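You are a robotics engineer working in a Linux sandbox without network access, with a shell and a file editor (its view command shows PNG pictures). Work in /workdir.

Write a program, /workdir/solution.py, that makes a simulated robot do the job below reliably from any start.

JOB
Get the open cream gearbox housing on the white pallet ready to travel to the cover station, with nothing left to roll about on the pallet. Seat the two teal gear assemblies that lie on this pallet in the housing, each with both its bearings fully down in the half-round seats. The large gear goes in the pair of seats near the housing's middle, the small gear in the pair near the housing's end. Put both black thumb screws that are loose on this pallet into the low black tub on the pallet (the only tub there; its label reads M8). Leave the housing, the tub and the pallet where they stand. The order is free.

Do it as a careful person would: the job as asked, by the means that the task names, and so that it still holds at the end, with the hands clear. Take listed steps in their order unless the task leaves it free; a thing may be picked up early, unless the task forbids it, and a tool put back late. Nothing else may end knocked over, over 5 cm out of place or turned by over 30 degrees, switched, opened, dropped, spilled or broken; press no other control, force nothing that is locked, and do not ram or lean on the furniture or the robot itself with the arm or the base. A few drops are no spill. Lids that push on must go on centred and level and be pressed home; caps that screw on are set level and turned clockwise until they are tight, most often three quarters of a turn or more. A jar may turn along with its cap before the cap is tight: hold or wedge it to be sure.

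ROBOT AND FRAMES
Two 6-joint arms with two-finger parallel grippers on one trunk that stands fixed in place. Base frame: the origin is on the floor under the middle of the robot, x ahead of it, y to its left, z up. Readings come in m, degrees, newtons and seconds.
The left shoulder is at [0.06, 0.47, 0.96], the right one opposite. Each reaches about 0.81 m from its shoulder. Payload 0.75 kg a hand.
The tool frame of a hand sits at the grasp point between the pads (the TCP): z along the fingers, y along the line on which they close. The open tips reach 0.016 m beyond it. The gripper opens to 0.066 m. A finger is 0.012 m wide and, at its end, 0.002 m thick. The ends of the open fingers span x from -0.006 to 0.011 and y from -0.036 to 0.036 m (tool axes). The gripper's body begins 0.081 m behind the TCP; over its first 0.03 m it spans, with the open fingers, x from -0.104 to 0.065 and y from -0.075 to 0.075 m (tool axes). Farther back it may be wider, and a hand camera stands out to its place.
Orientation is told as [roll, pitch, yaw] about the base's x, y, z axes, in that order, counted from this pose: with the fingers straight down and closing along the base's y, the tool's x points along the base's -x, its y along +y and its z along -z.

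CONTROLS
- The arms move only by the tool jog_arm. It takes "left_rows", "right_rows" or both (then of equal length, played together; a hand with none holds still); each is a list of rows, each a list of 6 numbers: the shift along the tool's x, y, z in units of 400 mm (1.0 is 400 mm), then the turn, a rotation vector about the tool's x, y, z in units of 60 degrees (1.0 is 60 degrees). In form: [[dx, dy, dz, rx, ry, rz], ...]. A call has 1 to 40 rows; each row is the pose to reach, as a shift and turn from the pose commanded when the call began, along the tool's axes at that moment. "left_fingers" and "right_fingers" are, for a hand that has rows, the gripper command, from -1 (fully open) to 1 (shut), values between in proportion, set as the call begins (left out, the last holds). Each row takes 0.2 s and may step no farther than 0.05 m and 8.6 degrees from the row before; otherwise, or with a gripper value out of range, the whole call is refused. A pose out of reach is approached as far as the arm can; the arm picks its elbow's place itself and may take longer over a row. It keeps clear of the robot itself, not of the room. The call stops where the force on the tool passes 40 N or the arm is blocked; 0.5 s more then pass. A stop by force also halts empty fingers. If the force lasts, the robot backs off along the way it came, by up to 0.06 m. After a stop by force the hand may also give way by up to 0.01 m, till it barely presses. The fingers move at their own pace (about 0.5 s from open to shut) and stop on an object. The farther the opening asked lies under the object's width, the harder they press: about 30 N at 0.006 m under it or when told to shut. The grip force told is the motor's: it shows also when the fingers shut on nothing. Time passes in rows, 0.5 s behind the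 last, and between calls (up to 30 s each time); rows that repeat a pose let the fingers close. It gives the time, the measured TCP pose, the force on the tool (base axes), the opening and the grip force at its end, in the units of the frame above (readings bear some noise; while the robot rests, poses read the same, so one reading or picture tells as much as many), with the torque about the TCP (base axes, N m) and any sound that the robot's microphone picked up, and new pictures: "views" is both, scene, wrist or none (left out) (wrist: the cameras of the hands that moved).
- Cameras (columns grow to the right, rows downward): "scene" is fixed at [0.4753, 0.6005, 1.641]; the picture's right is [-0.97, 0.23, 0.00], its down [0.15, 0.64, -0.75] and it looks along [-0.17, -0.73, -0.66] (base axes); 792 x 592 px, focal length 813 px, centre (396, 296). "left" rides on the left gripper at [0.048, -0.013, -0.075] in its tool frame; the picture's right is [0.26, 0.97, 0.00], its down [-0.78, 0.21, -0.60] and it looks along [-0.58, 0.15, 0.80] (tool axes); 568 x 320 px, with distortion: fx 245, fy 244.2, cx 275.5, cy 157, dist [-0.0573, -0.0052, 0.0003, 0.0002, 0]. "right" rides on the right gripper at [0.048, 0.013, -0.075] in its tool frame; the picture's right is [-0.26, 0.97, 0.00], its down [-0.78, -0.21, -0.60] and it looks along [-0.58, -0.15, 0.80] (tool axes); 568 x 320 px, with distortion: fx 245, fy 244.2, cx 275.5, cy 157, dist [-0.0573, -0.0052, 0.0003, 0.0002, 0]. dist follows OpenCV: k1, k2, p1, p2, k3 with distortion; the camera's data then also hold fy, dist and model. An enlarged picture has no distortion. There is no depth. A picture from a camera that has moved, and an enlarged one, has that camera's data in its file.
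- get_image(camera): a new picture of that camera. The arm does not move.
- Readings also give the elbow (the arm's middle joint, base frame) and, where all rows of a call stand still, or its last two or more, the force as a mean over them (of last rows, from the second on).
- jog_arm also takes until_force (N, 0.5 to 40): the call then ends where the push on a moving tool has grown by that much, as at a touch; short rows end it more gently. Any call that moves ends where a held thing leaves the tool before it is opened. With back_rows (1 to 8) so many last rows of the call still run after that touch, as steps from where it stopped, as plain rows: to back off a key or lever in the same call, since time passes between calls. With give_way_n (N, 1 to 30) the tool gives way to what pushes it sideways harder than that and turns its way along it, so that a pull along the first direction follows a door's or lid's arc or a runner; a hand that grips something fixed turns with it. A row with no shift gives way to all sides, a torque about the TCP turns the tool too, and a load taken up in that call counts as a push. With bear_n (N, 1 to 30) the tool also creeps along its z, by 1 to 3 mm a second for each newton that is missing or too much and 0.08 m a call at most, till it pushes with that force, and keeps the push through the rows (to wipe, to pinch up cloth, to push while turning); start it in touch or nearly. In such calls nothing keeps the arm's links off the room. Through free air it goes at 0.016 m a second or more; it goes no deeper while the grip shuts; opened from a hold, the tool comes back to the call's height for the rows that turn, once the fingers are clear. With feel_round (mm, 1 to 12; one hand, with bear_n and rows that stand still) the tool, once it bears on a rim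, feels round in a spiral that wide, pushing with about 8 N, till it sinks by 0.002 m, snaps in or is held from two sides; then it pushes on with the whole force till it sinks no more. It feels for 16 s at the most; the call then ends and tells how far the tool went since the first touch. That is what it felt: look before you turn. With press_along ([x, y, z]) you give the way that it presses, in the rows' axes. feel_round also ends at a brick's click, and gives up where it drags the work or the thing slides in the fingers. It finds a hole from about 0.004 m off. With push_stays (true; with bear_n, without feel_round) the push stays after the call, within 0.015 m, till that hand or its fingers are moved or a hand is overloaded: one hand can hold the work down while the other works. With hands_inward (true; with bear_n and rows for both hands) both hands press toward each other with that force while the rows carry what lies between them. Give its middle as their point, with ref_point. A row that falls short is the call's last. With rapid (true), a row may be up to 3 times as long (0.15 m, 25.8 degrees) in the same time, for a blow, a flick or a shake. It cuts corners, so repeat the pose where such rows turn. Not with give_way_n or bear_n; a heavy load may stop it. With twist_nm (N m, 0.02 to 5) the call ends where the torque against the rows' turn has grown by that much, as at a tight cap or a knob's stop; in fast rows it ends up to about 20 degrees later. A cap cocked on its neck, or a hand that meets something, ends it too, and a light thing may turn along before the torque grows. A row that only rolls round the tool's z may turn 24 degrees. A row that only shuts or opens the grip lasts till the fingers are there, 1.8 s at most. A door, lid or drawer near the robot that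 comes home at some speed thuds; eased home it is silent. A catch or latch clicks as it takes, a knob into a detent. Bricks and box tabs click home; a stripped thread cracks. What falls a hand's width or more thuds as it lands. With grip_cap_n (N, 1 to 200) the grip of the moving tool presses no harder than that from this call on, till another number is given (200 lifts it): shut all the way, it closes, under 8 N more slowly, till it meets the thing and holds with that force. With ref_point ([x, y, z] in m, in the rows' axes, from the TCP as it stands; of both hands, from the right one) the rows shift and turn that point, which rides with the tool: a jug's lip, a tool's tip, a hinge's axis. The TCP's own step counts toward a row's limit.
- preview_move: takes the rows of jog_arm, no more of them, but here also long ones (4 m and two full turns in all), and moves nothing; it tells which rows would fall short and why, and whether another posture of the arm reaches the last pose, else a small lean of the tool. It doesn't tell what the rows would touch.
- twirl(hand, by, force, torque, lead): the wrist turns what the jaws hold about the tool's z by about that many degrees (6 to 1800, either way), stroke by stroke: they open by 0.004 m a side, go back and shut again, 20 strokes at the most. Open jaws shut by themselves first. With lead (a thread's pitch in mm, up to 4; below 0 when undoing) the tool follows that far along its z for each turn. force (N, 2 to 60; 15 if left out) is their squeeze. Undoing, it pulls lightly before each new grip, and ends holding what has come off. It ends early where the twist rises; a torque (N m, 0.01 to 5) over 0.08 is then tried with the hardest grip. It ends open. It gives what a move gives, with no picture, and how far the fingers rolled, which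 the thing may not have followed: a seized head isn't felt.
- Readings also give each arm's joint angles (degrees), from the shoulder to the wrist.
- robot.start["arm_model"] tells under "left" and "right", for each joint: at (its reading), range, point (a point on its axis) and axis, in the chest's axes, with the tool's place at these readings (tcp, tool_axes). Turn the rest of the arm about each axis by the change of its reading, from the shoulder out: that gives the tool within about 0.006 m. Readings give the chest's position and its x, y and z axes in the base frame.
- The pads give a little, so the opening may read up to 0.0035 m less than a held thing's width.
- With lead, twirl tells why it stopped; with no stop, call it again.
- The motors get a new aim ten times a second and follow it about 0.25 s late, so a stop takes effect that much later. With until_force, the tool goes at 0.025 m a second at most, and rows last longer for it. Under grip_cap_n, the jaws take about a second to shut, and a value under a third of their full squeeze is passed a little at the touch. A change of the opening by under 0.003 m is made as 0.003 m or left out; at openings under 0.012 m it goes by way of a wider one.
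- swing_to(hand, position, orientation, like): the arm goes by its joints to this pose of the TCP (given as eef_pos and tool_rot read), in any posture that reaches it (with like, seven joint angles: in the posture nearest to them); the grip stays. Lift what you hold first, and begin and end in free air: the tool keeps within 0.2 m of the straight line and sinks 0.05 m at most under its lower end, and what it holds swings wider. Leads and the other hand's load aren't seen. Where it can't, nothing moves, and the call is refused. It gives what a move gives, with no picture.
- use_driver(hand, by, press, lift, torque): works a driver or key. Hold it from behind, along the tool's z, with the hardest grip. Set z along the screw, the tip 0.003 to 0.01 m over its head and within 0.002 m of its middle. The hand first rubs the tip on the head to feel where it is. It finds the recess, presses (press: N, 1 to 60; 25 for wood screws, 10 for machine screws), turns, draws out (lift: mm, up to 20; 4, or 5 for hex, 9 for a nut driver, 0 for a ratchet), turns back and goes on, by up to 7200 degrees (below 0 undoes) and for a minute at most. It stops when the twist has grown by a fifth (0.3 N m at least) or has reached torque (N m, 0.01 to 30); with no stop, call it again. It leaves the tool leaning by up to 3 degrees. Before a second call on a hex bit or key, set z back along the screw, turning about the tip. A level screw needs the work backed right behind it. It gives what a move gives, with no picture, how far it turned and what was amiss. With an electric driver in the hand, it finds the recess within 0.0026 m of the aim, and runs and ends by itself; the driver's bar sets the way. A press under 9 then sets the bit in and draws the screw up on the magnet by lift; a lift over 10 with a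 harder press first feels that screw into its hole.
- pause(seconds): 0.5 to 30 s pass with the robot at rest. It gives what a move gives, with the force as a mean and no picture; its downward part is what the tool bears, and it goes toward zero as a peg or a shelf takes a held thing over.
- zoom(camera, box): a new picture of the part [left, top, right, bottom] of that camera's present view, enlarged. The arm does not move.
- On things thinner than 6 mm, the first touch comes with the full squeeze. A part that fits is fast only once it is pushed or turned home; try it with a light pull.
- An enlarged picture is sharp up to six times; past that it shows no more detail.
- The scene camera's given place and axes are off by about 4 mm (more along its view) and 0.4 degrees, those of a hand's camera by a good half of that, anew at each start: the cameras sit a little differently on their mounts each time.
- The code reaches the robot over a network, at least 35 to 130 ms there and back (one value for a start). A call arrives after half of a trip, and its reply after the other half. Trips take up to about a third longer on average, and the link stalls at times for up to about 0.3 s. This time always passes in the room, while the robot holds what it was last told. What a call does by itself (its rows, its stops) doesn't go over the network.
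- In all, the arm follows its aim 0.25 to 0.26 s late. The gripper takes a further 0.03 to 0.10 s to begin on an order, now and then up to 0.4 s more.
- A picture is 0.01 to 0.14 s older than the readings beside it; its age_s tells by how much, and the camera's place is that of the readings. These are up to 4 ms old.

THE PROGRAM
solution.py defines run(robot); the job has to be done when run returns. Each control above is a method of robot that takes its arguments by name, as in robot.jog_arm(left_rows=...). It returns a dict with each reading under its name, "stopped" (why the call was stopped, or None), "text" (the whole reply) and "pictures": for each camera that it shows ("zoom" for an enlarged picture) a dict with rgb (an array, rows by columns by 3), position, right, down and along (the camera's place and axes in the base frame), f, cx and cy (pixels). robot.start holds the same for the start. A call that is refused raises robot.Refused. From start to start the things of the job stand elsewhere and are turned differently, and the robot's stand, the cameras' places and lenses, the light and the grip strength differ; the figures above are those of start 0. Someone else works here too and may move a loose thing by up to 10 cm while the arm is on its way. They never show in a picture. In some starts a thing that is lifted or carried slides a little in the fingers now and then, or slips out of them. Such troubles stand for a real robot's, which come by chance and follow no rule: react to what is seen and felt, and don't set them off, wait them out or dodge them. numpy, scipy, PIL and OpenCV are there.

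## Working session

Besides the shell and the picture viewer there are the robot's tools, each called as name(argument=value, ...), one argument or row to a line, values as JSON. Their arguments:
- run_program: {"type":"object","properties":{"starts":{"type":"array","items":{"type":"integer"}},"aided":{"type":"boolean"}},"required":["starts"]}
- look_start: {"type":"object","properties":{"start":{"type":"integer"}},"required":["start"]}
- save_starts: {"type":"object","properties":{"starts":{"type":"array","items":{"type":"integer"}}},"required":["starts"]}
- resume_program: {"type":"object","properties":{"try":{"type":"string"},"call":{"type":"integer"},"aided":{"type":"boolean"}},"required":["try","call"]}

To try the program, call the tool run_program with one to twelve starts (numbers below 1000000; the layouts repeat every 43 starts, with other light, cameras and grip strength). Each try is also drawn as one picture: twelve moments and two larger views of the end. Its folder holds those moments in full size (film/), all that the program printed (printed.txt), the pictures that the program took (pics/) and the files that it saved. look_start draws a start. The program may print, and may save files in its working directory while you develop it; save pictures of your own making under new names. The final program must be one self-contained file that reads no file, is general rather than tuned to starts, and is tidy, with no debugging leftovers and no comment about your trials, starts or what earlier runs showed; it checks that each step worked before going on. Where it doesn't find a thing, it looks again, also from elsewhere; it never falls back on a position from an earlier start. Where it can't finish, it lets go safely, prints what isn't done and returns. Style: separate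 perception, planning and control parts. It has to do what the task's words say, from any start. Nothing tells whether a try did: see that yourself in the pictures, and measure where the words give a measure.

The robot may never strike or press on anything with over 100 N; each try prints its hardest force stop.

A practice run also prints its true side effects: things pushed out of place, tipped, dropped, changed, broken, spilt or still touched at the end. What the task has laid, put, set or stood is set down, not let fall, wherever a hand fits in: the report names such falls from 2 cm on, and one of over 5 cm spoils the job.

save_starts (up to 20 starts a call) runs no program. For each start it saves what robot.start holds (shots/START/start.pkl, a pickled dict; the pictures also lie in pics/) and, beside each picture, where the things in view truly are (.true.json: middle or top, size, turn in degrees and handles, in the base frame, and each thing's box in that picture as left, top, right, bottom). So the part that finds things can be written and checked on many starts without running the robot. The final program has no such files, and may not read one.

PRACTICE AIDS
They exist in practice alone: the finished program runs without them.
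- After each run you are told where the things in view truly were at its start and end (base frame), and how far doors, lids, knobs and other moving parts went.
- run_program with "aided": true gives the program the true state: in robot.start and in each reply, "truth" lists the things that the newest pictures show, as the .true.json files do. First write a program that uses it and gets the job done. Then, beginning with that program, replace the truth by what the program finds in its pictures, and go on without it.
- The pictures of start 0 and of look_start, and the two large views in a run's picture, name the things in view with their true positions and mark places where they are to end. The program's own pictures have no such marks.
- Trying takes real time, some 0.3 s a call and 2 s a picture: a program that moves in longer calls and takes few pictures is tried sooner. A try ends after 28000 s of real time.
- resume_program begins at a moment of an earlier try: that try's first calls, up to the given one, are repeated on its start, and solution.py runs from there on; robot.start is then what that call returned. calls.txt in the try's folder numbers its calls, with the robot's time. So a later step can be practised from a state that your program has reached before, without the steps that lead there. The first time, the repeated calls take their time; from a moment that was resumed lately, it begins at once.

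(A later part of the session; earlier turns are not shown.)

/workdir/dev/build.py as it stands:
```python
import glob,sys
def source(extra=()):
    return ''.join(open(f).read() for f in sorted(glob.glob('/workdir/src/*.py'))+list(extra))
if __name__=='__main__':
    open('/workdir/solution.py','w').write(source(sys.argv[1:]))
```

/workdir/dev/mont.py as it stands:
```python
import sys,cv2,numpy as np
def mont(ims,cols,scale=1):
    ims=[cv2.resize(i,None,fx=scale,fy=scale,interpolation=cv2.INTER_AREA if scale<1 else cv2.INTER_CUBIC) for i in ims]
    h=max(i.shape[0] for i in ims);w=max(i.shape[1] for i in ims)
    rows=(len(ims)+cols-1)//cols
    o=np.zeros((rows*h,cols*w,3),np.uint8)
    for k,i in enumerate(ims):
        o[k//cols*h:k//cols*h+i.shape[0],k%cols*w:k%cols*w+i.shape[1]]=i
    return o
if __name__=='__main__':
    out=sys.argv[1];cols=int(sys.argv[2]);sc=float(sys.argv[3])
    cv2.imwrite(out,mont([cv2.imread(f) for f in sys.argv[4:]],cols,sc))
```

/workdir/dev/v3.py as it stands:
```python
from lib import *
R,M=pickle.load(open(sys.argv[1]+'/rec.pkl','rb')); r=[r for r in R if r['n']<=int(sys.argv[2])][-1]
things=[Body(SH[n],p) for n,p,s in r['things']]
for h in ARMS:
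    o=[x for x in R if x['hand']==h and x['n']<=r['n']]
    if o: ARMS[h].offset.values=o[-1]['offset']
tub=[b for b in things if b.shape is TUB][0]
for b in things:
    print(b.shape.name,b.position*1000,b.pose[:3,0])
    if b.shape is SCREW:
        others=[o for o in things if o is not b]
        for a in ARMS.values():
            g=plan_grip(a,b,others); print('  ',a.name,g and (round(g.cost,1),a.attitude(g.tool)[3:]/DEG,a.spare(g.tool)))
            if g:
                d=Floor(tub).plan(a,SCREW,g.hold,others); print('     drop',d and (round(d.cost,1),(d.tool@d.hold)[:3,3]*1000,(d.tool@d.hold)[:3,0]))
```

```bash
cd /workdir && cat src/c_perception.py
```

```text
# ======================================================================================
# Perception
# ======================================================================================

def camera_pose(picture):
    """The reported pose of a picture's camera: x right, y down, z along the view."""
    return pose_of(picture["position"], axes_from(np.array(picture["along"]), np.array(picture["down"])))


class Camera:
    """A pinhole camera at a pose."""

    def __init__(self, pose, focal, centre, size):
        self.pose, self.focal, self.centre, self.size = pose, focal, np.array(centre), np.array(size)

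    def at(self, pose):
        return Camera(pose, self.focal, self.centre, self.size)

    @property
    def eye(self):
        return self.pose[:3, 3]

    def project(self, points):
        local = (points - self.eye) @ self.pose[:3, :3]
        return self.centre + self.focal * local[..., :2] / np.maximum(local[..., 2:], 1e-3)

    def ray(self, pixels):
        flat = (np.asarray(pixels, float) - self.centre) / self.focal
        return unit(np.concatenate([flat, np.ones_like(flat[..., :1])], axis=-1) @ self.pose[:3, :3].T)

    def on_level(self, pixels, height):
        ray = self.ray(pixels)
        return self.eye + ray * (height - self.eye[2]) / np.minimum(ray[..., 2:], -1e-3)

    def inside(self, pixels, margin=3):
        return np.all((pixels >= margin) & (pixels <= self.size - 1 - margin), axis=-1)


class View(Camera):
    """An undistorted picture, with its camera."""
    BINS = 16

    def __init__(self, rgb, pose, focal, centre):
        super().__init__(pose, focal, centre, rgb.shape[1::-1])
        self.rgb = rgb
        red, green, blue = cv2.split(cv2.GaussianBlur(self.rgb.astype(np.float32), (0, 0), 0.8))
        self.light = 0.4 * red + 0.4 * green + 0.2 * blue
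        self.teal = np.clip((np.minimum(green, 1.25 * blue) - red) / (green + red + 25), 0, 0.35)
        level = cv2.GaussianBlur(self.light, (0, 0), 6) + 40
        self.gradients = [(cv2.Sobel(channel, cv2.CV_32F, 1, 0) / 8 * gain, cv2.Sobel(channel, cv2.CV_32F, 0, 1) / 8 * gain)
                          for channel, gain in ((self.light, 1 / level), (self.teal, 2.5))]
        self._responses = {}
        self.offset, self.carrier, self.place = None, self.pose, np.eye(4)

    @staticmethod
    def of(picture):
        return View(picture["rgb"], camera_pose(picture), picture["f"], (picture["cx"] - 0.5, picture["cy"] - 0.5))

    def plumb(self, middle, half, step):
        """The square round a point as seen from the same eye looking straight down, a pixel to a step on its level."""
        count = int(2 * half / step)
        camera = Camera(pose_of(self.eye, np.diag([1.0, -1.0, -1.0])), (self.eye - middle)[2] / step, (0, 0), (count, count))
        camera.centre = count / 2 - camera.project(middle)
        pixels = np.stack(np.meshgrid(range(count), range(count)), axis=-1)
        source = self.project(camera.on_level(pixels, middle[2])).astype(np.float32)
        smooth = cv2.GaussianBlur(self.rgb, (0, 0), 0.3 * step * self.focal / norm(self.eye - middle))
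        return View(cv2.remap(smooth, source, None, cv2.INTER_LINEAR, borderValue=(90, 90, 90)), camera.pose, camera.focal, camera.centre)

    def mount(self, offset, carrier, place):
        """Put the camera at its place on a carrier whose reported pose is off by the offset."""
        self.offset, self.carrier, self.place = offset, carrier, place
        self.pose = offset.true(carrier) @ place
        return self

    @staticmethod
    def sample(image, pixels):
        pixels = np.asarray(pixels, np.float32)
        grid = pixels.reshape(len(pixels), -1, 2)
        return cv2.remap(image, grid, None, cv2.INTER_LINEAR, borderMode=cv2.BORDER_REPLICATE).reshape(pixels.shape[:-1])

    def shows(self, colour, points):
        """Which of the points appear in the colour: teal, dark or black."""
        pixels = self.project(points)
        if colour == "teal":
            return self.sample(self.teal, pixels) > 0.12
        return self.sample(self.light, pixels) < {"dark": 0.52, "black": 0.4}[colour] * np.percentile(self.light, 90)

    def response(self, channel, direction, either_way, slack):
        """How well each pixel lies near an edge that rises in one of BINS directions."""
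        key = (channel, direction % (self.BINS // 2) if either_way else direction, either_way, slack)
        if key not in self._responses:
            angle = 2 * np.pi * direction / self.BINS
            gx, gy = self.gradients[channel]
            size = np.hypot(gx, gy) + 1e-6
            agreement = (gx * np.float32(np.cos(angle)) + gy * np.float32(np.sin(angle))) / size
            agreement = np.abs(agreement) if either_way else np.maximum(agreement, 0)
            value = agreement ** 6 * size ** 2 / (size ** 2 + 0.015 ** 2)
            value = cv2.dilate(value, np.ones((2 * slack - 1,) * 2, np.uint8))
            self._responses[key] = cv2.GaussianBlur(value, (0, 0), 0.7 * slack)
        return self._responses[key]


def unobstructed(points, eye, bodies, margin):
    """Which points can be seen from the eye past the bodies, found by walking along each ray."""
    length = norm(eye - points)
    direction = (eye - points) / length[:, None]
    clear = np.ones(len(points), bool)
    for body in bodies:
        nearest = np.sum((body.position - points) * direction, axis=1)
        miss = norm(points + direction * nearest[:, None] - body.position)
        rays = np.flatnonzero(clear & (miss < body.shape.radius + margin))
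        walked = np.maximum(2 * MM, nearest[rays] - body.shape.radius)
        end = np.minimum(length[rays], nearest[rays] + body.shape.radius)
        for _ in range(45):
            going = walked < end
            rays, walked, end = rays[going], walked[going], end[going]
            if not len(rays):
                break
            room = body.distance(points[rays] + direction[rays] * walked[:, None])
            hit = room < margin
            clear[rays[hit]] = False
            walked = np.where(hit, np.inf, walked + np.maximum(room - margin, 1.5 * MM))
    return clear


def in_sight(camera, points, bodies):
    """Which points lie well within the camera's picture and behind none of the bodies."""
    seen = camera.inside(camera.project(points), 12)
    seen[seen] = unobstructed(points[seen], camera.eye, bodies, -0.15 * MM)
    return seen


def visible_edges(view, body, others, margin=1.5 * MM):
    """The body's edges that neither it nor the other bodies hide."""
    edges = body.shape.edges(apply(inverse(body.pose), view.eye))
    points = apply(body.pose, edges.point)
    keep = unobstructed(points, view.eye, [body], -0.15 * MM)
    keep[keep] = unobstructed(points[keep], view.eye, others, margin)
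    return edges[keep]


def project_edges(view, pose, edges):
    """Pixels of the edges, and their normals in the picture, pointing up the expected slope."""
    pixels = view.project(apply(pose, edges.point))
    tangent = unit(view.project(apply(pose, edges.point + 1e-4 * edges.tangent)) - pixels)
    inward = view.project(apply(pose, edges.point + 1e-4 * edges.inward)) - pixels
    normal = tangent[:, ::-1] * (1, -1)
    flip = np.where(np.sum(normal * inward, axis=1) < 0, -1, 1) * np.where(edges.sign < 0, -1, 1)
    return pixels, normal * flip[:, None]


def slide_edges(view, pose, edges, reach, slack=2):
    """How well the edges match when slid over the picture by up to reach pixels each way."""
    pixels, normal = project_edges(view, pose, edges)
    direction = np.round(np.arctan2(normal[:, 1], normal[:, 0]) / (2 * np.pi) * View.BINS).astype(int) % View.BINS
    total = np.zeros((2 * reach + 1,) * 2, np.float32)
    for (u, v), channel, way, sign in zip(np.round(pixels).astype(int), edges.channel, direction, edges.sign):
        u0, u1 = max(u - reach, 0), min(u + reach + 1, view.size[0])
        v0, v1 = max(v - reach, 0), min(v + reach + 1, view.size[1])
        if u0 < u1 and v0 < v1:
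            patch = view.response(channel, way, sign == 0, slack)[v0:v1, u0:u1]
            total[v0 - v + reach:v1 - v + reach, u0 - u + reach:u1 - u + reach] += patch if sign else 0.6 * patch
    total /= max(len(edges), 1)
    _, score, _, place = cv2.minMaxLoc(total)
    return score, np.array(place, float) - reach


def match_edges(view, pose, edges, reach):
    """For each edge point: how far along its normal the picture's edge lies, and how strong it is."""
    pixels, normal = project_edges(view, pose, edges)
    offsets = np.arange(-reach - 0.5, reach + 0.6, 0.5)
    spots = pixels[:, None] + offsets[None, :, None] * normal[:, None]
    slope = np.zeros(spots.shape[:2])
    for channel, (gx, gy) in enumerate(view.gradients):
        these = edges.channel == channel
        if these.any():
            x, y = view.sample(gx, spots[these]), view.sample(gy, spots[these])
            rise = x * normal[these, :1] + y * normal[these, 1:]
            slope[these] = rise * (rise / (np.hypot(x, y) + 1e-6)) ** 4
    slope = np.where(edges.sign[:, None] == 0, np.abs(slope), slope)
    before, here, after = slope[:, :-2], slope[:, 1:-1], slope[:, 2:]
    strength = np.where((here >= before) & (here > after) & (here > 0.004), here / (np.abs(here) + 0.02), 0)
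    best = np.argmax(strength * np.exp(-0.5 * (offsets[1:-1] / (0.7 * reach)) ** 2), axis=1)
    row = np.arange(len(best))
    before, here, after = before[row, best], here[row, best], after[row, best]
    fine = 0.25 * (before - after) / np.minimum(before - 2 * here + after, -1e-9)
    return pixels, normal, offsets[1:-1][best] + np.clip(fine, -0.5, 0.5), strength[row, best] * view.inside(pixels)


class Fit:
    """A fitted pose, with the share of the edges in view that match and their number."""

    def __init__(self, shape, pose, share=0.0, count=0, information=None):
        self.pose, self.share, self.count, self.information = pose, share, count, information
        self.evidence = count * (share - (0.42 if shape in GEARS else 0.5))  # glints hide many of a gear's edges


def fit_edges(view, body, others, covariance, prior=None):
    """Refine a body's pose on the picture's edges.

    covariance tells how far the pose may be from the prior: three shifts and three turns, base axes.
    """
    pose, prior = body.pose, body.pose if prior is None else prior
    stiffness = np.linalg.inv(covariance)
    blur = 1.5 if body.shape is TUB else 1.0  # its rounded edges run into shadow
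    for step, reach in enumerate(blur * np.array([5, 4, 3, 2.5, 2, 2, 1.5])):
        if step % 3 == 0:
            edges = visible_edges(view, Body(body.shape, pose), others)
            edges = edges[view.inside(view.project(apply(pose, edges.point)))]
            if len(edges) < 8:
                return Fit(body.shape, pose)
        pixels, normal, offset, strength = match_edges(view, pose, edges, reach)
        points = apply(pose, edges.point)
        pull = np.stack([np.sum((view.project(points + 1e-5 * axis) - pixels) * normal, axis=1) / 1e-5 for axis in (X, Y, Z)], axis=1)
        jacobian = np.hstack([pull, np.cross(points - pose[:3, 3], pull)])
        back, change = difference(pose, prior), np.zeros(6)
        for _ in range(4):
            weight = strength / (1 + ((offset - jacobian @ change) / (0.4 * reach)) ** 2) ** 2
            information = jacobian.T @ (weight[:, None] * jacobian) + stiffness
            change = np.linalg.solve(information, jacobian.T @ (weight * offset) + stiffness @ back)
        pose = changed(pose, change)
    matched = (strength > 0.25) & (np.abs(offset - jacobian @ change) < blur * np.clip(0.6 * MM * norm(pull), 1.0, 1.6))
    return Fit(body.shape, pose, matched.mean(), int(matched.sum()), information - stiffness)


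def fit_near(view, body, others, covariance, reach, spins=(0.0,), depths=(1.0,)):
    """Fit a body that may show up to reach pixels from where it is expected, and turned in the picture."""
    edges = visible_edges(view, body, others)
    edges = edges[view.inside(view.project(apply(body.pose, edges.point)), -reach)]
    if len(edges) < 8:
        return Fit(body.shape, body.pose)
    edges = edges[::1 + len(edges) // 220]
    pivot = apply(body.pose, edges.point.mean(axis=0))
    sight, tries = pivot - view.eye, []
    for spin, depth in itertools.product(spins, depths):
        pose = shifted(turned(body.pose, spin * unit(sight), pivot), (depth - 1) * sight)
        score, slide = slide_edges(view, pose, edges, reach)
        tries.append((score, turned(pose, turn_onto(sight, view.ray(view.project(pivot) + slide)), view.eye)))
    tries.sort(key=lambda t: -t[0])
    fits = [fit_edges(view, Body(body.shape, pose), others, covariance, body.pose) for _, pose in tries[:3]]
    return max(fits, key=lambda fit: fit.share * fit.count)


def spread_of(shift, turn):
    """A covariance from standard deviations in mm and degrees, one for all axes or one for each."""
    return np.diag(np.concatenate([np.broadcast_to(shift, 3) * MM, np.broadcast_to(turn, 3) * DEG]) ** 2)


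def fit_expected(view, body, others, covariance):
    """Fit a body within the room that the covariance leaves it; None if too little of it is in view."""
    edges = visible_edges(view, body, others)
    points = apply(body.pose, edges.point)
    points = points[view.inside(view.project(points))]
    if len(points) < 25:
        return None
    middle = points.mean(axis=0)
    sight, distance = unit(middle - view.eye), norm(middle - view.eye)
    carry = carry_over(middle - body.position)[:3]
    shift = carry @ covariance @ carry.T
    along = np.sqrt(sight @ shift @ sight)
    across = np.sqrt(max(np.trace(shift) - along ** 2, 0))
    spin = np.sqrt(sight @ covariance[3:, 3:] @ sight)
    size = view.focal * np.sqrt(np.mean(norm(points - middle) ** 2)) / distance

    def steps(deviation):
        count = min(int(2 * deviation * size / 5 + 0.5), 2)
        return np.arange(-count, count + 1) * 2 * deviation / (count + 0.5)

    reach = int(np.clip(2.5 * view.focal * across / distance, 10, 70))
    return fit_near(view, body, others, covariance, reach, steps(spin), 1 + steps(along / distance))


def search(view, shape, poses, reach, others, covariance):
    """Slide a shape level from each of the poses, by up to reach; returns the best places with their fits, the clearest first."""
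    step, places = min(shape.radius / 50, 2.5 * MM), poses[:, :3, 3]
    middle = (places.min(axis=0) + places.max(axis=0)) / 2
    plumb = view.plumb(middle, np.abs(places - middle).max() + reach + 2 * shape.radius, step)
    tries = []
    for pose in poses:
        edges = visible_edges(plumb, Body(shape, pose), [])
        score, slide = slide_edges(plumb, pose, edges[::1 + len(edges) // 150], int(reach / step))
        tries.append((score, pose_of(plumb.on_level(plumb.project(pose[:3, 3]) + slide, pose[2, 3]), pose[:3, :3])))
    bodies = []
    for _, pose in sorted(tries, key=lambda t: -t[0]):
        if len(bodies) < 8 and all(norm(pose[:3, 3] - body.position) > 8 * MM or pose[:3, 0] @ body.pose[:3, 0] < 0.95 for body in bodies):
            bodies.append(Body(shape, pose))
    return sorted(((body, fit_near(view, body, others, covariance, 6)) for body in bodies), key=lambda found: -found[1].evidence)


def likely_poses(view, shape, rests, pallet, others, cell):
    """The resting poses, placed in each cell of the pallet where the view shows the shape's colour."""
    poses, spots = [], apply(pallet.pose, PALLET.spots(4 * MM, -8 * MM))
    for height in np.unique(rests[:, 2, 3]):
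        spots[:, 2] = height
        likely = spots[view.shows(shape.colour, spots)]
        cells = np.unique(np.round(likely[in_sight(view, likely, others)] * (1, 1, 0) / cell), axis=0) * cell
        poses += [shifted(rest, place) for rest in rests[rests[:, 2, 3] == height] for place in cells]
    return np.array(poses)


def coloured(view, body, others):
    """Whether a good part of the body is in sight, and shows its colour."""
    points = apply(body.pose, body.shape.swatch)
    seen = in_sight(view, points, others)
    return seen.mean() > 0.35 and view.shows(body.shape.colour, points[seen]).mean() > 0.6


class Offset:
    """How far the true pose of the scene camera lies from the reported one."""
    PRIOR = spread_of(5, 0.5)

    def __init__(self):
        self.values = np.zeros(len(self.PRIOR))

    def basis(self, reported):
        """The shift and turn that each of the values stands for, as columns."""
        return np.eye(6)

    def true(self, reported):
        return changed(reported, self.basis(reported) @ self.values)

    def reported(self, true):
        guess = true
        for _ in range(2 if true.ndim > 2 else 3):
            guess = changed(true, -self.basis(guess) @ self.values)
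        return guess

    def nudge(self, change):
        self.values = self.values + change


class HandOffset(Offset):
    """The same for a hand: the errors of six joints, a shift fixed in the tool, and a rest in base axes."""
    PRIOR = block_diag(np.diag([1.0, 1.0, 1.0, 3.0, 3.0, 3.0]) ** 2 * DEG ** 2, np.eye(3) * (1.2 * MM) ** 2, spread_of(2.5, 0.2))

    def __init__(self, jacobian):
        super().__init__()
        self.jacobian = jacobian

    def basis(self, reported):
        basis = np.zeros(reported.shape[:-2] + (6, 15))
        basis[..., :6], basis[..., :3, 6:9], basis[..., 9:] = self.jacobian(reported), reported[..., :3, :3], np.eye(6)
        return basis

    @staticmethod
    def drift(distance, sag):
        """What the offset may change by when the hand moves this far and the joints sag by this angle."""
        return block_diag(np.diag([0, sag, sag, sag, sag, 0]) ** 2, np.zeros((3, 3)),
                          spread_of(min(0.15 + 8 * distance, 1.2), min(0.03 + 1.5 * distance, 0.25)))


class Belief:
    """A Kalman filter over the poses of the things and the offsets of the cameras that see them."""

    def __init__(self):
        self.sizes, self.covariance = {}, np.zeros((0, 0))

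    def slot(self, member):
        start = sum(itertools.islice(self.sizes.values(), list(self.sizes).index(member)))
        return slice(start, start + self.sizes[member])

    def add(self, member, covariance):
        self.sizes[member] = len(covariance)
        self.covariance = block_diag(self.covariance, covariance)

    def remove(self, member):
        slot = self.slot(member)
        self.covariance = np.delete(np.delete(self.covariance, slot, 0), slot, 1)
        del self.sizes[member]

    def loosen(self, members, covariance):
        """Allow for one unknown change that these members share."""
        for a, b in itertools.product(members, repeat=2):
            self.covariance[self.slot(a), self.slot(b)] += covariance

    def _sighting(self, view, body):
        """How the pose in which the view shows the body depends on the members, and its covariance."""
        model = np.zeros((6, len(self.covariance)))
        model[:, self.slot(body)] = np.eye(6)
        model[:, self.slot(view.offset)] = -carry_over(body.position - view.carrier[:3, 3]) @ view.offset.basis(view.carrier)
        return model, model @ self.covariance @ model.T + spread_of(0.4, 0.25)

    def expected(self, view, body):
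        return self._sighting(view, body)[1]

    def update(self, view, body, fit):
        model, expected = self._sighting(view, body)
        gain = self.covariance @ model.T @ np.linalg.inv(expected)
        left = np.linalg.inv(np.linalg.inv(expected) + fit.information)
        change = gain @ difference(body.pose, fit.pose)
        self.covariance -= gain @ (expected - left) @ gain.T
        for member in self.sizes:
            member.nudge(change[self.slot(member)])
        view.mount(view.offset, view.carrier, view.place)


def convincing(fit, body, covariance):
    """Whether a fit rests on enough matching edges, and lies within the room that the covariance leaves."""
    if fit is None or fit.evidence < 8:
        return False
    change = difference(body.pose, fit.pose)
    return change @ np.linalg.solve(covariance, change) < 30


def fit_held(view, held, tool, screens):
    """The pose of a held thing, which may have slid in the fingers or swung round between them; None if it does not show."""
    swings = np.array([0, 25, -25, 50, -50, 75, -75]) * DEG
    swung = [Body(held.shape, turned(held.pose, swing * tool[:3, 1], apply(tool, TIPS - 4 * MM * Z))) for swing in swings]
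    for guesses, spread in (([held], spread_of(3, 4)), (swung, spread_of(5, 10))):
        fits = [(fit_expected(view, guess, screens, spread), guess) for guess in guesses]
        fits = [fit for fit, guess in fits if convincing(fit, guess, spread)]
        if fits:
            return max(fits, key=lambda fit: fit.evidence).pose
    return None


class World:
    """The pallet and the things on it, as far as they are known."""
    WORKSPACE = np.array([0.52, 0.05, 0.0])  # the middle of the ground that the arms share
    RESTING = spread_of((30, 30, 0.6), (0.3, 0.3, 5))  # how far a thing may be from the usual resting pose it is found in
    FALLEN = spread_of((30, 30, 15), 10)  # the same for an odd one

    def __init__(self):
        self.belief, self.pallet, self.things = Belief(), None, []
        self.doubted = set()  # things that may no longer be where they were
        self.screws_in_tub = 0
        self.mirages = []  # places where a screw was made out from afar, but not from near by

    def add(self, body, covariance):
        self.things.append(body)
        self.belief.add(body, covariance)

    def remove(self, body):
        self.things.remove(body)
        self.doubted.discard(body)
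        self.belief.remove(body)

    def all(self, shape):
        return [body for body in self.things if body.shape is shape]

    def one(self, shape):
        return next(iter(self.all(shape)), None)

    def others(self, body):
        return [other for other in self.things if other is not body]

    def missing(self):
        """The shapes of the things that are not accounted for."""
        shapes = [shape for shape in (HOUSING, TUB, *GEARS) if self.one(shape) in self.doubted | {None}]
        return [PALLET] * (self.pallet is None) + shapes + [SCREW] * (2 - self.screws_in_tub - len(self.all(SCREW)))

    def stir(self):
        """Allow for a push having rolled the pallet along its track, and shifted the things on it."""
        self.belief.loosen(self.things, spread_of((0.5, 4, 0), 0))
        for body in self.things:
            self.belief.loosen([body], spread_of((1, 1, 0), (0, 0, 0.5)))

    def observe(self, view, screens):
        """Learn from the things that the view shows about where they are expected, the clearest first; returns them."""
        seen, pending = [], self.things
        while True:
            spreads = {body: self.belief.expected(view, body) for body in pending}
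            fits = {body: fit_expected(view, body, screens + self.others(body), spreads[body]) for body in pending}
            good = [body for body in pending if convincing(fits[body], body, spreads[body])]
            if not good:
                self.doubted -= set(seen)
                return seen
            seen.append(max(good, key=lambda body: fits[body].evidence))
            self.belief.update(view, seen[-1], fits[seen[-1]])
            pending = [body for body in pending if fits[body] and body not in seen]

    def plausible(self, view, body, others):
        """Whether a loose thing would be on the pallet, in a free place that shows its colour."""
        if body.shape is SCREW and (sum(norm(body.position - place) < 12 * MM for place in self.mirages) > 1
                                    or any(TUB.contains(apply(inverse(tub.pose), body.position)) for tub in self.all(TUB))):
            return False
        swatch = apply(body.pose, body.shape.swatch)
        return (PALLET.beyond(apply(inverse(self.pallet.pose), body.position)) < 5 * MM and coloured(view, body, others)
                and all(other.distance(swatch).min() > -5 * MM for other in others))

    def find(self, view, screens, shape, fallen=False):
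        """Search the view for one more screw, or for the one thing of another shape."""
        former = None if shape is SCREW else self.one(shape)
        others, spread = screens + self.others(former), self.FALLEN if fallen else self.RESTING
        if shape is HOUSING:
            poses, reach = shifted(shape.rests, self.WORKSPACE), 0.3
        else:
            cell = min(shape.radius, 60 * MM)
            poses, reach = likely_poses(view, shape, shape.odd_rests if fallen else shape.rests, self.pallet, others, cell), 0.6 * cell
        for body, fit in search(view, shape, poses, reach, others, spread + spread_of(4, 0.6)) if len(poses) else []:
            clear = fit.share > shape.least_share and fit.count > shape.least_count
            if clear and (shape is HOUSING or self.plausible(view, Body(shape, fit.pose), others)):
                if former:
                    self.remove(former)
                    former.pose, body = body.pose, former
                self.add(body, spread)
                self.belief.update(view, body, fit_edges(view, Body(shape, fit.pose), others, self.belief.expected(view, body), body.pose))
                return True
        return False

    def find_pallet(self, view, screens):
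        """Search the view for the pallet that the housing stands on."""
        poses = shifted(PALLET.rests, self.one(HOUSING).position * (1, 1, 0))
        _, fit = search(view, PALLET, poses, 0.17, screens + self.things, spread_of((10, 10, 5), (0.5, 0.5, 2)))[0]
        if fit.share > 0.6 and fit.count > 80:
            self.pallet = Body(PALLET, flat_pose(fit.pose[:3, 3] * (1, 1, 0) + PALLET_TOP * Z, yaw_of(fit.pose)))

    def locate(self, view, screens):
        """Search the view for the housing and for the pallet, as far as they are missing."""
        if HOUSING in self.missing():
            self.find(view, screens, HOUSING)
        if self.pallet is None and self.one(HOUSING):
            self.find_pallet(view, screens)

    def survey(self, view, screens, fallen):
        """Search the view for everything that is missing; if told so, also for what may have fallen."""
        self.locate(view, screens)
        for shape in self.missing() if self.pallet else ():
            if shape is not HOUSING and not self.find(view, screens, shape) and fallen and shape is not TUB:
                self.find(view, screens, shape, fallen)
```

```bash
cd /workdir/dev && cat lib.py && python v3.py ../runs/021_start2 21; ls ../runs/021_start2 ../runs/021_start2/film; cat ../runs/021_start2/log.txt | tail -50
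```

```text
import build as _b, pickle, json, sys, time
open('/workdir/dev/_all.py','w').write(_b.source())
from _all import *
from mont import mont
np.set_printoptions(precision=2,suppress=True,linewidth=160)
def loadpic(p):
    c=json.load(open(p+'.json')); c={k:(np.array(v) if isinstance(v,list) else v) for k,v in c.items()}
    c['rgb']=cv2.imread(p+'.png')[...,::-1].copy(); return c
def canvas(view,s=1): return cv2.resize(view.rgb[...,::-1],None,fx=s,fy=s,interpolation=cv2.INTER_CUBIC)
def draw(im,view,body,others=(),col=None):
    s=im.shape[1]/view.size[0]
    e=visible_edges(view,body,list(others))
    if not len(e): return im
    px,n,off,st=match_edges(view,body.pose,e,2)
    for p,o,t in zip(px,off,st):
        if abs(p).max()<5000: cv2.circle(im,tuple(int(x) for x in ((p+.5)*s-.5)*16),16,col or ((0,200,0) if t>.25 and abs(o)<1 else (0,0,255)),-1,cv2.LINE_AA,4)
    return im
def label(im,t,y=16): cv2.putText(im,t,(4,y),0,.5,(0,0,0),3); cv2.putText(im,t,(4,y),0,.5,(0,255,255),1); return im
UP=rotation(-90*DEG*Y)
def bodies_from_truth(things):
    B={'screws':[]}
    for t in things:
        n=t['name']
        if 'centre' not in t or t['centre'][1]<-.4 or 'yaw' not in t: continue
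        c=np.array(t['centre']); y=t['yaw']*DEG
        if n=='gearbox housing': B['housing']=Body(HOUSING,flat_pose(c+[0,0,.039],y+np.pi))
        if n=='large gear assembly': B['large']=Body(LARGE_GEAR,flat_pose(c,y))
        if n=='small gear assembly': B['small']=Body(SMALL_GEAR,flat_pose(c,y+np.pi))
        if n=='parts tub': B['tub']=Body(TUB,flat_pose(c-[0,0,.026],y))
        if n=='thumb screw': B['screws'].append(Body(SCREW,pose_of(c+[0,0,.0115],UP)))
    return B
def allb(B): return [v for k,v in B.items() if k!='screws']+B['screws']
SH={s.name:s for s in(HOUSING,TUB,SCREW,*GEARS)}
def recview(r):
    c=r['cam']; v=View.of(dict(rgb=cv2.imdecode(r['rgb'],1),f=r['focal'],cx=r['centre'][0]+.5,cy=r['centre'][1]+.5,position=c[:3,3],along=c[:3,2],down=c[:3,1]))
    a=ARMS[r['hand']]; a.offset.values=r['offset']; tool=a.offset.true(r['reported'])
    B=[(Body(SH[n],p),s) for n,p,s in r['things']]
    if r['load']: B.append((Body(SH[r['load'][0]],tool@r['load'][1]),True))
    return v,B,Bulk(r['gap']).screens(tool),tool
_st=pickle.load(open('/workdir/shots/4/start.pkl','rb')); ARMS={h:Arm(h,_st['arm_model'][h],np.array(_st['chest position'])) for h in('left','right')}
housing [492.56 -39.91 998.28] [ 1.    0.01 -0.  ]
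tub [674.2  -64.74 919.61] [-0.16  0.99 -0.01]
large gear [671.63 101.93 966.22] [-1.  0. -0.]
thumb screw [397.19  42.21 928.37] [ 0.39  0.92 -0.03]
   left None
   right None
small gear [493.53 -26.98 996.61] [ 1.   -0.   -0.01]
../runs/021_start2:
calls.txt
film
film.png
log.txt
pics
printed.txt
rec.pkl
solution.py
stop.txt
swing.txt
v00.jpg
v01.jpg
v02.jpg
v03.jpg
v04.jpg
v05.jpg
v06.jpg
v07.jpg
v08.jpg
v09.jpg
v10.jpg
v11.jpg
v12.jpg
v13.jpg
v14.jpg
v15.jpg
v16.jpg
v17.jpg
v18.jpg
v19.jpg
v20.jpg
v21.jpg
v22.jpg
v23.jpg
v24.jpg
v25.jpg
v26.jpg
v27.jpg
v28.jpg
v29.jpg
v30.jpg
v31.jpg
v32.jpg
v33.jpg
v34.jpg
v35.jpg
v36.jpg
v37.jpg
v38.jpg
v39.jpg
v40.jpg
v41.jpg
v42.jpg
v43.jpg
v44.jpg
v45.jpg
v46.jpg
v47.jpg
v48.jpg
v49.jpg
v50.jpg

../runs/021_start2/film:
00_0s.png
01_13s.png
02_50s.png
03_70s.png
04_99s.png
05_126s.png
06_161s.png
07_193s.png
08_231s.png
09_261s.png
10_332s.png
11_354s.png
  STOP row 7 ( he force on the tool passed it spare 28
  mv 14 miss [160.1  85.8 -74. ] 22.8deg |F| 2 sp28 gap 24.0
  mv 14 miss [-0.4 -0.7  0.3] 0.5deg |F|17 sp35 gap 24.0
look 40 t301 *large 0.83/97 [-0.1 -0.5 -1.8] | housi 0.82/153 [-0.  -0.4 -0.1] | tub 0.90/100 [-0.7 -0.1 -0.5] | small 0.72/135 [-0.3 -0.2 -0.4]  off [-5.8 -5.3 -7.5  2.4  0.2 -1. ] err [-0.1 -1.2 -1.7] 0.6s
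== set_down large gear left t301
  rest 0.6 [-57.7   0.    0.  137.2] [492.2 -25.5 998.2] sp45 [10.9 49.5 69.4 10.9 49.1 69.2]
  mv  9 miss [0.9 0.8 6.9] 0.8deg |F| 5 sp30 gap 24.0
look 41 t305 *large 0.93/112 [ 0.3 -0.2  0.9] | housi 0.86/89 [-0.2 -0.5  0.4] | tub 0.87/58 [-0.4 -0.1 -0.4] | small 0.71/80 [-0.2 -0.  -0.2]  off [-6.2 -5.  -7.3  2.4 -0.  -1. ] err [ 0.2 -1.3 -0.6] 0.6s
  rest 0.7 [-57.7   0.4   0.  137.5] [492.1 -25.5 998.2] sp45 [ 2.3  1.4 49.5  2.3  1.  47.3]
  mv  3 miss [ 0.2 -0.5  2.2] 0.6deg |F|12 sp35 gap 24.0
  settled [-0.5 -0.2  2.2] (0.8, 2, 3)
  mv 24 miss [ 1.2 -2.4  9.5] 1.7deg |F|24 sp43 gap 24.0
look 42 t313 *large 0.77/95 [ 0.2 -0.3 -1.2] | housi 0.80/104 [ 0.1 -0.1  0.3] | tub 0.83/50 [-0.6  1.3 -0.5] | small 0.72/151 [ 0.3 -2.  -0.5]  off [-7.1 -5.4 -6.9  2.2 -0.  -1.3] err [ 0.4 -1.7 -1.4] 0.6s
  bearings large [ 1.4 -0.1 19.7  1.4 -0.2 17.5] False
  mv  3 miss [-2.7  1.9  0.3] 0.8deg |F|14 sp34 gap 24.0
look 43 t316 *large 0.76/96 [ 0.2 -0.   1.5] | housi 0.94/98 [-0.2  0.3  0.2] | tub 0.86/54 [ 0.1 -0.7  0.2] | small 0.67/84 [-0.   0.4 -0.2]  off [-6.4 -5.2 -7.1  2.4 -0.  -1.1] err [ 0.1 -0.  -0.2] 0.6s
  rest 0.7 [-57.7   0.5   0.  138.3] [492.2 -27.3 998.2] sp44 [ 0.1  2.2 43.1  0.1  2.7 40.5]
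  mv  6 miss [ 2.6  1.  -6.1] 1.2deg |F|18 sp36 gap 24.0
look 44 t321 *large 0.85/105 [-0.3  0.3 -0.6] | housi 0.85/167 [ 0.5  0.3 -0.4] | tub 0.89/96 [0.  0.4 0.6] | small 0.68/145 [-0.2  0.2 -0.4]  off [-5.7 -5.5 -7.3  2.4  0.3 -1. ] err [ 0.3 -1.  -0.7] 0.6s
  mv  6 miss [ 0.7 -1.1  5.3] 0.5deg |F|10 sp28 gap 24.0
look 45 t324 *large 0.88/107 [ 0.1 -0.3  0.6] | housi 0.85/85 [-0.1  0.   0.4] | tub 0.90/56 [-0.2 -0.4 -0.1] | small 0.63/72 [ 0.1 -0.1 -0.3]  off [-6.3 -5.3 -7.1  2.4  0.1 -1. ] err [-0.4 -0.4 -0.5] 0.6s
  rest 0.7 [-57.7   0.2   0.  138.3] [492.1 -27.2 998.2] sp45 [ 1.7 -0.9 45.7  1.7 -1.  45.3]
  mv  2 miss [-0.5 -0.8  1.6] 0.3deg |F|12 sp32 gap 24.0
  mv  1 miss [-0.8 -1.4 -1.7] 0.2deg |F|21 sp33 gap 24.0
  settled [-0.7 -1.6 -1.2] (0.8, 2, 3)
  mv 20 miss [-0.5  0.8 -5.1] 0.7deg |F| 7 sp40 gap 24.0
look 46 t332 *large 0.74/96 [-0.  -0.1 -1.2] | housi 0.90/121 [-0.1 -0.6  0.1] | tub 0.86/38 [-0.2  0.7 -0.1] | small 0.73/162 [ 0.   1.3 -0.1]  off [-7.  -5.4 -6.8  2.3  0.1 -1.3] err [-0.  -0.2 -0.9] 0.7s
  bearings large [-0.   0.1  3.2 -0.   0.6  5.1] True
  mv  1 miss [ 0.1 -0.9  1.6] 0.3deg |F|14 sp41 gap 24.0
  settled [ 0.3 -1.3  1.6] (2, 2, 2.5)
look 47 t333 *large 0.67/83 [ 0.4 -0.2 -0.3] | housi 0.85/117 [-0.3  0.   0.2] | tub 0.84/37 [-0.3  0.3 -0. ] | small 0.75/168 [-0.3 -0.2  0.3]  off [-7.1 -5.5 -6.9  2.2  0.1 -1.3] err [ 0.7 -0.6 -1.4] 0.7s
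  bearings large [ 1.7 -0.9  1.7  1.7 -1.2  1.5] True
  mv  2 miss [-0.7 -0.2 -1.9] 0.2deg |F|10 sp38 gap 36.0
  mv  6 miss [-0.6 -2.1 -3.4] 0.6deg |F|21 sp44 gap 36.0
look 48 t339 housi 0.91/286 [ 0.5 -0.   0.2] | tub 0.98/42 [ 0.2 -0.4  0.2] | thumb 0.90/72 [-0.5  0.  -0. ] | small 0.70/160 [-0.1 -0.  -0.1] | large 0.67/154 [-0.8  0.1 -4. ]  off [-6.8 -5.3 -7.2  2.3  0.2 -1.3]  1.2s
  mv  8 miss [-4.   0.3  1.5] 0.5deg |F| 9 sp36 gap 66.0
look 49 t344 housi 0.86/262 [0.  0.6 0. ] | tub 0.90/44 [ 0.3 -0.7  0.3] | thumb 0.96/73 [-0.1  0.  -0.1] | small 0.73/148 [ 0.1  0.  -0.3] | large 0.72/180 [0.4 1.2 0.4]  off [-6.  -5.4 -7.4  2.3  0.2 -1. ]  0.7s
  mv 32 miss [-0.7 -2.2 -1.8] 1.1deg |F| 3 sp188 gap 66.0
  confirm [ 0.   1.5  2.3  0.9  0.  -0.1] lag [-0.3  0.3 -0.9  0.1  0.2 -0.4] t353.8
find thumb screw  False 0.00/0 0.00/0 0.00/0  0.7s
find thumb screw fallen False 0.59/24 0.53/17 0.00/0  3.9s
scene 50 t354 housi 0.94/347 [0.  0.9 0.1] | tub 0.83/167 [ 0.1 -0.7  0. ] | thumb 0.96/87 [ 0.5 -0.5  0. ] | small 0.72/166 [ 0.1  0.5 -0.1] | large 0.67/170 [ 1.  -0.7  0.6] missing []
  bearings large [ 2.  -1.1 -1.9  2.  -1.1 -1.1] True
  bearings small [-0.8  0.2 -0.6 -0.8 -0.1 -0.8] True
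  bearings large [ 2.  -1.1 -1.9  2.  -1.1 -1.1] True
  bearings small [-0.8  0.2 -0.6 -0.8 -0.1 -0.8] True
  bearings large [ 2.  -1.1 -1.9  2.  -1.1 -1.1] True
  bearings small [-0.8  0.2 -0.6 -0.8 -0.1 -0.8] True
!! Not done: a thumb screw is not in the tub.
end t354 calls 115 cpu 91
```

```bash
cd /workdir/dev && cat ../runs/021_start2/log.txt | head -75; python mont.py /tmp/m.jpg 2 1 ../runs/021_start2/v19.jpg ../runs/021_start2/v21.jpg ../runs/021_start2/v48.jpg ../runs/021_start2/v50.jpg
```

```text
  mv 11 miss [ 3.   2.5 -2.6] 0.6deg |F|10 sp185 gap 66.0
  confirm [-0.5 -0.2 -1.  -0.1  0.2  0.4] lag [-0.3 -0.5  0.   0.1 -0.1 -0.3] t3.8
  mv 23 miss [ 1.2 -3.7  0.6] 1.0deg |F| 6 sp182 gap 66.0
  confirm [ 1.6  0.3 -1.4 -0.4  0.  -0.4] lag [ 0.2 -0.7  0.3 -0.2 -0.4  0.2] t11.1
find housing  True 0.95/521 0.44/243 0.35/194 [495.6 -38.3 998. ] 1.2s
find tub  True 0.84/168 0.48/97 0.45/89 [676.1 -65.6 920.1] 3.9s
find large gear  True 0.77/253 0.65/212 0.44/160 [673.6  99.2 965.9] 2.9s
find small gear  True 0.81/288 0.81/288 0.69/248 [523.3 124.8 943.8] 1.9s
find thumb screw  True 0.95/79 0.70/61 0.75/9 [426.8 104.8 948.5] 0.8s
find thumb screw  True 0.71/62 0.75/9 0.57/24 [ 391.6 -152.   948.5] 0.7s
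scene 0 t11 housi 0.95/523 [ 1.5 -2.4 -2.8] missing []
== take thumb screw right t11
  mv 36 miss [ 0.1 -2.4 -5.9] 0.4deg |F| 9 sp66 gap 45.9
look 1 t39 housi 1.00/33 [-0.1 -1.   0.7] | small 0.85/78 [-6.3 12.7  0.3] | -thumb 0.00/0 [ 1.1 -1.2 -0.3]  off [ 4.8 -6.3  0.  -0.2  0.3 -2. ]  0.6s
find thumb screw  False 1.00/15 0.56/30 0.48/26  0.4s
find thumb screw fallen False 0.73/66 0.00/0 0.00/0  1.3s
!! Setback: the thumb screw is not where it was.
  mv  5 miss [-2.3 -1.5 -3.5] 0.7deg |F|24 sp49 gap 45.9
  mv  1 miss [-1.8 -0.8  0.9] 0.4deg |F| 8 sp49 gap 45.9
  mv 33 miss [-0.8 -0.5  0.4] 0.4deg |F|14 sp186 gap 45.9
  confirm [0.  0.  0.2 0.  0.  0. ] lag [-0.1  0.2 -0.7 -0.2  0.3  0.3] t56.1
find thumb screw  False 0.62/26 0.53/23 0.55/6  0.8s
find thumb screw fallen True 0.96/87 0.63/17 0.71/10 [405.1  29.2 913.8] 4.0s
scene 2 t56 housi 0.95/522 [-0.1  0.1 -0.2] | tub 0.82/163 [-0.2  0.1  0.2] | large 0.79/258 [ 0.3 -0.3 -0.4] | small 0.82/293 [ 0.4 -0.6 -0.5] | thumb 0.76/66 [-0.1  0.  -0.1] missing []
== take thumb screw right t56
  mv 28 miss [0.5 1.1 1.7] 0.5deg |F| 9 sp125 gap 45.9
look 3 t75 housi 0.98/107 [-1.4  0.4 -0.2] | thumb 0.85/46 [-0.4  1.7 -0.8] | thumb 0.78/66 [-7.  12.1 16. ]  off [ 0.3 -6.6  2.  -1.2  0.2 -2.3]  0.4s
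  mv  7 miss [2.9 0.8 2.1] 0.4deg |F| 3 sp139 gap 45.9
look 4 t78 housi 1.00/50 [ 0.6 -0.1 -0.1] | thumb 0.81/44 [-0.4 -0.3  0.2] | thumb 0.91/73 [0.4 0.4 0.1]  off [ 0.5 -6.9  1.8 -1.3  0.2 -2.2]  0.3s
  mv  4 miss [ 0.7 -0.5 -0.9] 0.3deg |F| 8 sp149 gap 45.9
  mv  1 miss [0.7 0.2 2.4] 0.3deg |F| 9 sp151 gap 45.9
  mv  1 miss [ 0.4 -0.2  0.7] 0.2deg |F| 9 sp153 gap 45.9
  settled [ 0.  -0.6  0.9] (2, 2, 2.5)
look 5 t82 thumb 0.76/41 [ 0.1 -0.  -0.5]  off [ 0.2 -7.   2.  -1.4  0.2 -2.1]  0.1s
  settled [-0.   1.3  0.9] (2.5, 2.5, 3)
look 6 t83 *thumb 0.94/30 [0.9 0.2 0.1]  off [ 0.3 -7.   2.  -1.4  0.2 -2.1]  0.1s
  mv  4 miss [-0.3 -0.4 -5.8] 0.7deg |F|10 sp141 gap 16.2
  mv  1 miss [0.4 0.7 2. ] 0.2deg |F|12 sp137 gap 16.2
look 7 t86 *thumb 1.00/32 [-0.   0.1 -0.2] | housi 1.00/60 [0.3 0.4 0.3] | thumb 0.84/64 [-0.3  0.3  0.3]  off [ 0.4 -7.4  1.8 -1.4  0.3 -2.2]  0.3s
== put thumb screw right t86
  rest 11.2 [  40.4  -35.9    0.  -163.7] [675.8 -80.4 974.6] sp26 
  mv 63 miss [ 0.5 -1.5 -2.7] 0.3deg |F|25 sp35 gap 16.2
look 8 t104 **thumb 0.82/33 [ 0.7  0.1 -1.5] | housi 1.00/40 [-0.9 -0.9 -0.1] | tub 0.89/151 [ 2.4 -0.3  1.2] | large 0.68/219 [-2.6  0.9  2.8] | small 0.81/117 [-1.9  0.1  2.1]  off [-2.4 -3.2 -5.2 -1.   2.1 -0.5]  1.1s
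  rest 8.2 [  40.2  -36.     0.  -163.7] [678.2 -82.3 975.9] sp25 
  mv  7 miss [ 1.2 -0.   4.4] 0.4deg |F|18 sp25 gap 16.2
look 9 t108 *thumb 0.83/34 [-0.1  0.  -0. ] | tub 0.88/113 [ 0.3 -0.2  0.3] | large 0.65/202 [ 0.2 -0.4  0.4] | small 0.91/132 [-1.1  0.1  0.2]  off [-2.  -3.4 -5.8 -1.   2.  -0.5]  0.4s
  rest 8.2 [  40.2  -36.     0.  -163.7] [678.4 -82.5 976. ] sp24 
  mv  4 miss [-0.6 -1.  -6.7] 0.1deg |F|32 sp24 gap 16.2
  mv  1 miss [-1.3 -0.5 -6.7] 1.0deg |F|19 sp26 gap 16.2
  mv  1 miss [-1.1 -0.8 -1. ] 0.6deg |F|19 sp25 gap 16.2
  mv  2 miss [ 4.1  1.  20.4] 2.5deg |F|20 sp19 gap 28.2
  mv  3 miss [ 0.9 -1.4 -3.2] 0.6deg |F|17 sp22 gap 28.2
  mv  7 miss [ 0.5 -0.  -9.8] 0.4deg |F|21 sp46 gap 28.2
  mv 39 miss [ 1.1 -2.5  3.2] 0.7deg |F|11 sp184 gap 28.2
  confirm [0.  0.  0.2 0.  0.  0. ] lag [-0.1 -0.6 -0.5  0.  -0.  -0. ] t131.1
find thumb screw  False 0.73/8 0.55/23 0.53/21  0.7s
find thumb screw fallen False 0.51/19 0.00/0 0.00/0  4.1s
scene 10 t131 housi 0.96/528 [ 0.   1.  -0.1] | tub 0.83/164 [-0.5 -0.2  0. ] | large 0.76/249 [-0.1 -0.1 -0.1] | small 0.83/297 [ 0.4 -0.5 -0.2] | thumb 0.97/88 [ 0.5 -0.2 -0.1] missing []
== take small gear left t131
  mv 28 miss [-0.7  0.9  3.3] 0.3deg |F|13 sp56 gap 45.9
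look 11 t146 -large 0.66/33 [1.1 0.2 0.3] | small 0.85/283 [3.2 0.  7.7] | -thumb 0.54/37 [ 0.5  4.2 -5.5]  off [-1.7 -1.2 -6.8  0.8  0.1 -0.7]  0.5s
  mv  7 miss [ 0.4  0.2 -2.3] 0.3deg |F| 3 sp60 gap 45.9
look 12 t149 large 0.84/42 [1.6 2.  0.5] | small 0.85/224 [ 0.1  1.1 -0.8] | thumb 0.97/63 [-0.5 -1.  -1.5]  off [-3.5 -2.1 -5.7  1.6  0.1 -0.9]  0.4s
  mv  4 miss [-0.6  0.2 -6.2] 0.6deg |F| 5 sp66 gap 45.9
  mv  1 miss [ 0.7 -0.3 -1. ] 0.3deg |F|13 sp67 gap 45.9
  settled [ 0.5 -0.3 -0.5] (2, 2, 2.5)
look 13 t152 large 0.90/26 [0.2 0.2 0.1] | small 0.85/206 [-0.4  0.6 -0.3] | thumb 0.99/69 [-0.6  0.  -0.5]  off [-4.  -2.3 -5.4  1.8  0.2 -1. ]  0.4s
  settled [ 1.4 -0.5 -0.1] (2.5, 2.5, 3)
look 14 t154 *small 0.86/190 [ 0.4 -0.8 -0.4] | large 0.90/27 [0.1 0.1 0.1] | thumb 0.99/69 [-0.4 -0.1 -0.3]  off [-3.9 -2.3 -5.4  1.8  0.2 -1. ] err [ 0.1 -0.3 -0.6] 0.4s
  mv  4 miss [1.4 3.6 0.4] 0.5deg |F|17 sp54 gap 27.0
look 15 t156 *small 0.83/187 [ 0.  -0.2  0. ] | large 0.78/54 [0.2 0.1 1.4] | thumb 0.99/86 [-0.4 -0.7 -0.3]  off [-3.3 -1.8 -5.7  1.9  0.3 -0.9] err [-0.1 -0.1 -0.6] 0.4s
== put small gear left t156
  rest 1.5 [-48.9  -0.2   0.  137.5] [492.9 -27.9 998.3] sp35 [ 33.5 158.1 -26.7  33.5 158.5 -26.6]
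  mv  9 miss [-1.3  1.   4.3] 0.7deg |F| 4 sp36 gap 27.0
look 16 t161 *small 0.74/163 [-0.  -0.4 -0.6] | housi 0.80/197 [0.9 0.  0.4] | tub 0.98/56 [ 0.1 -0.2  1.1]  off [-4.1 -3.3 -7.5  2.   0.3 -0.7] err [ 0.4 -0.4 -1.4] 0.4s
```

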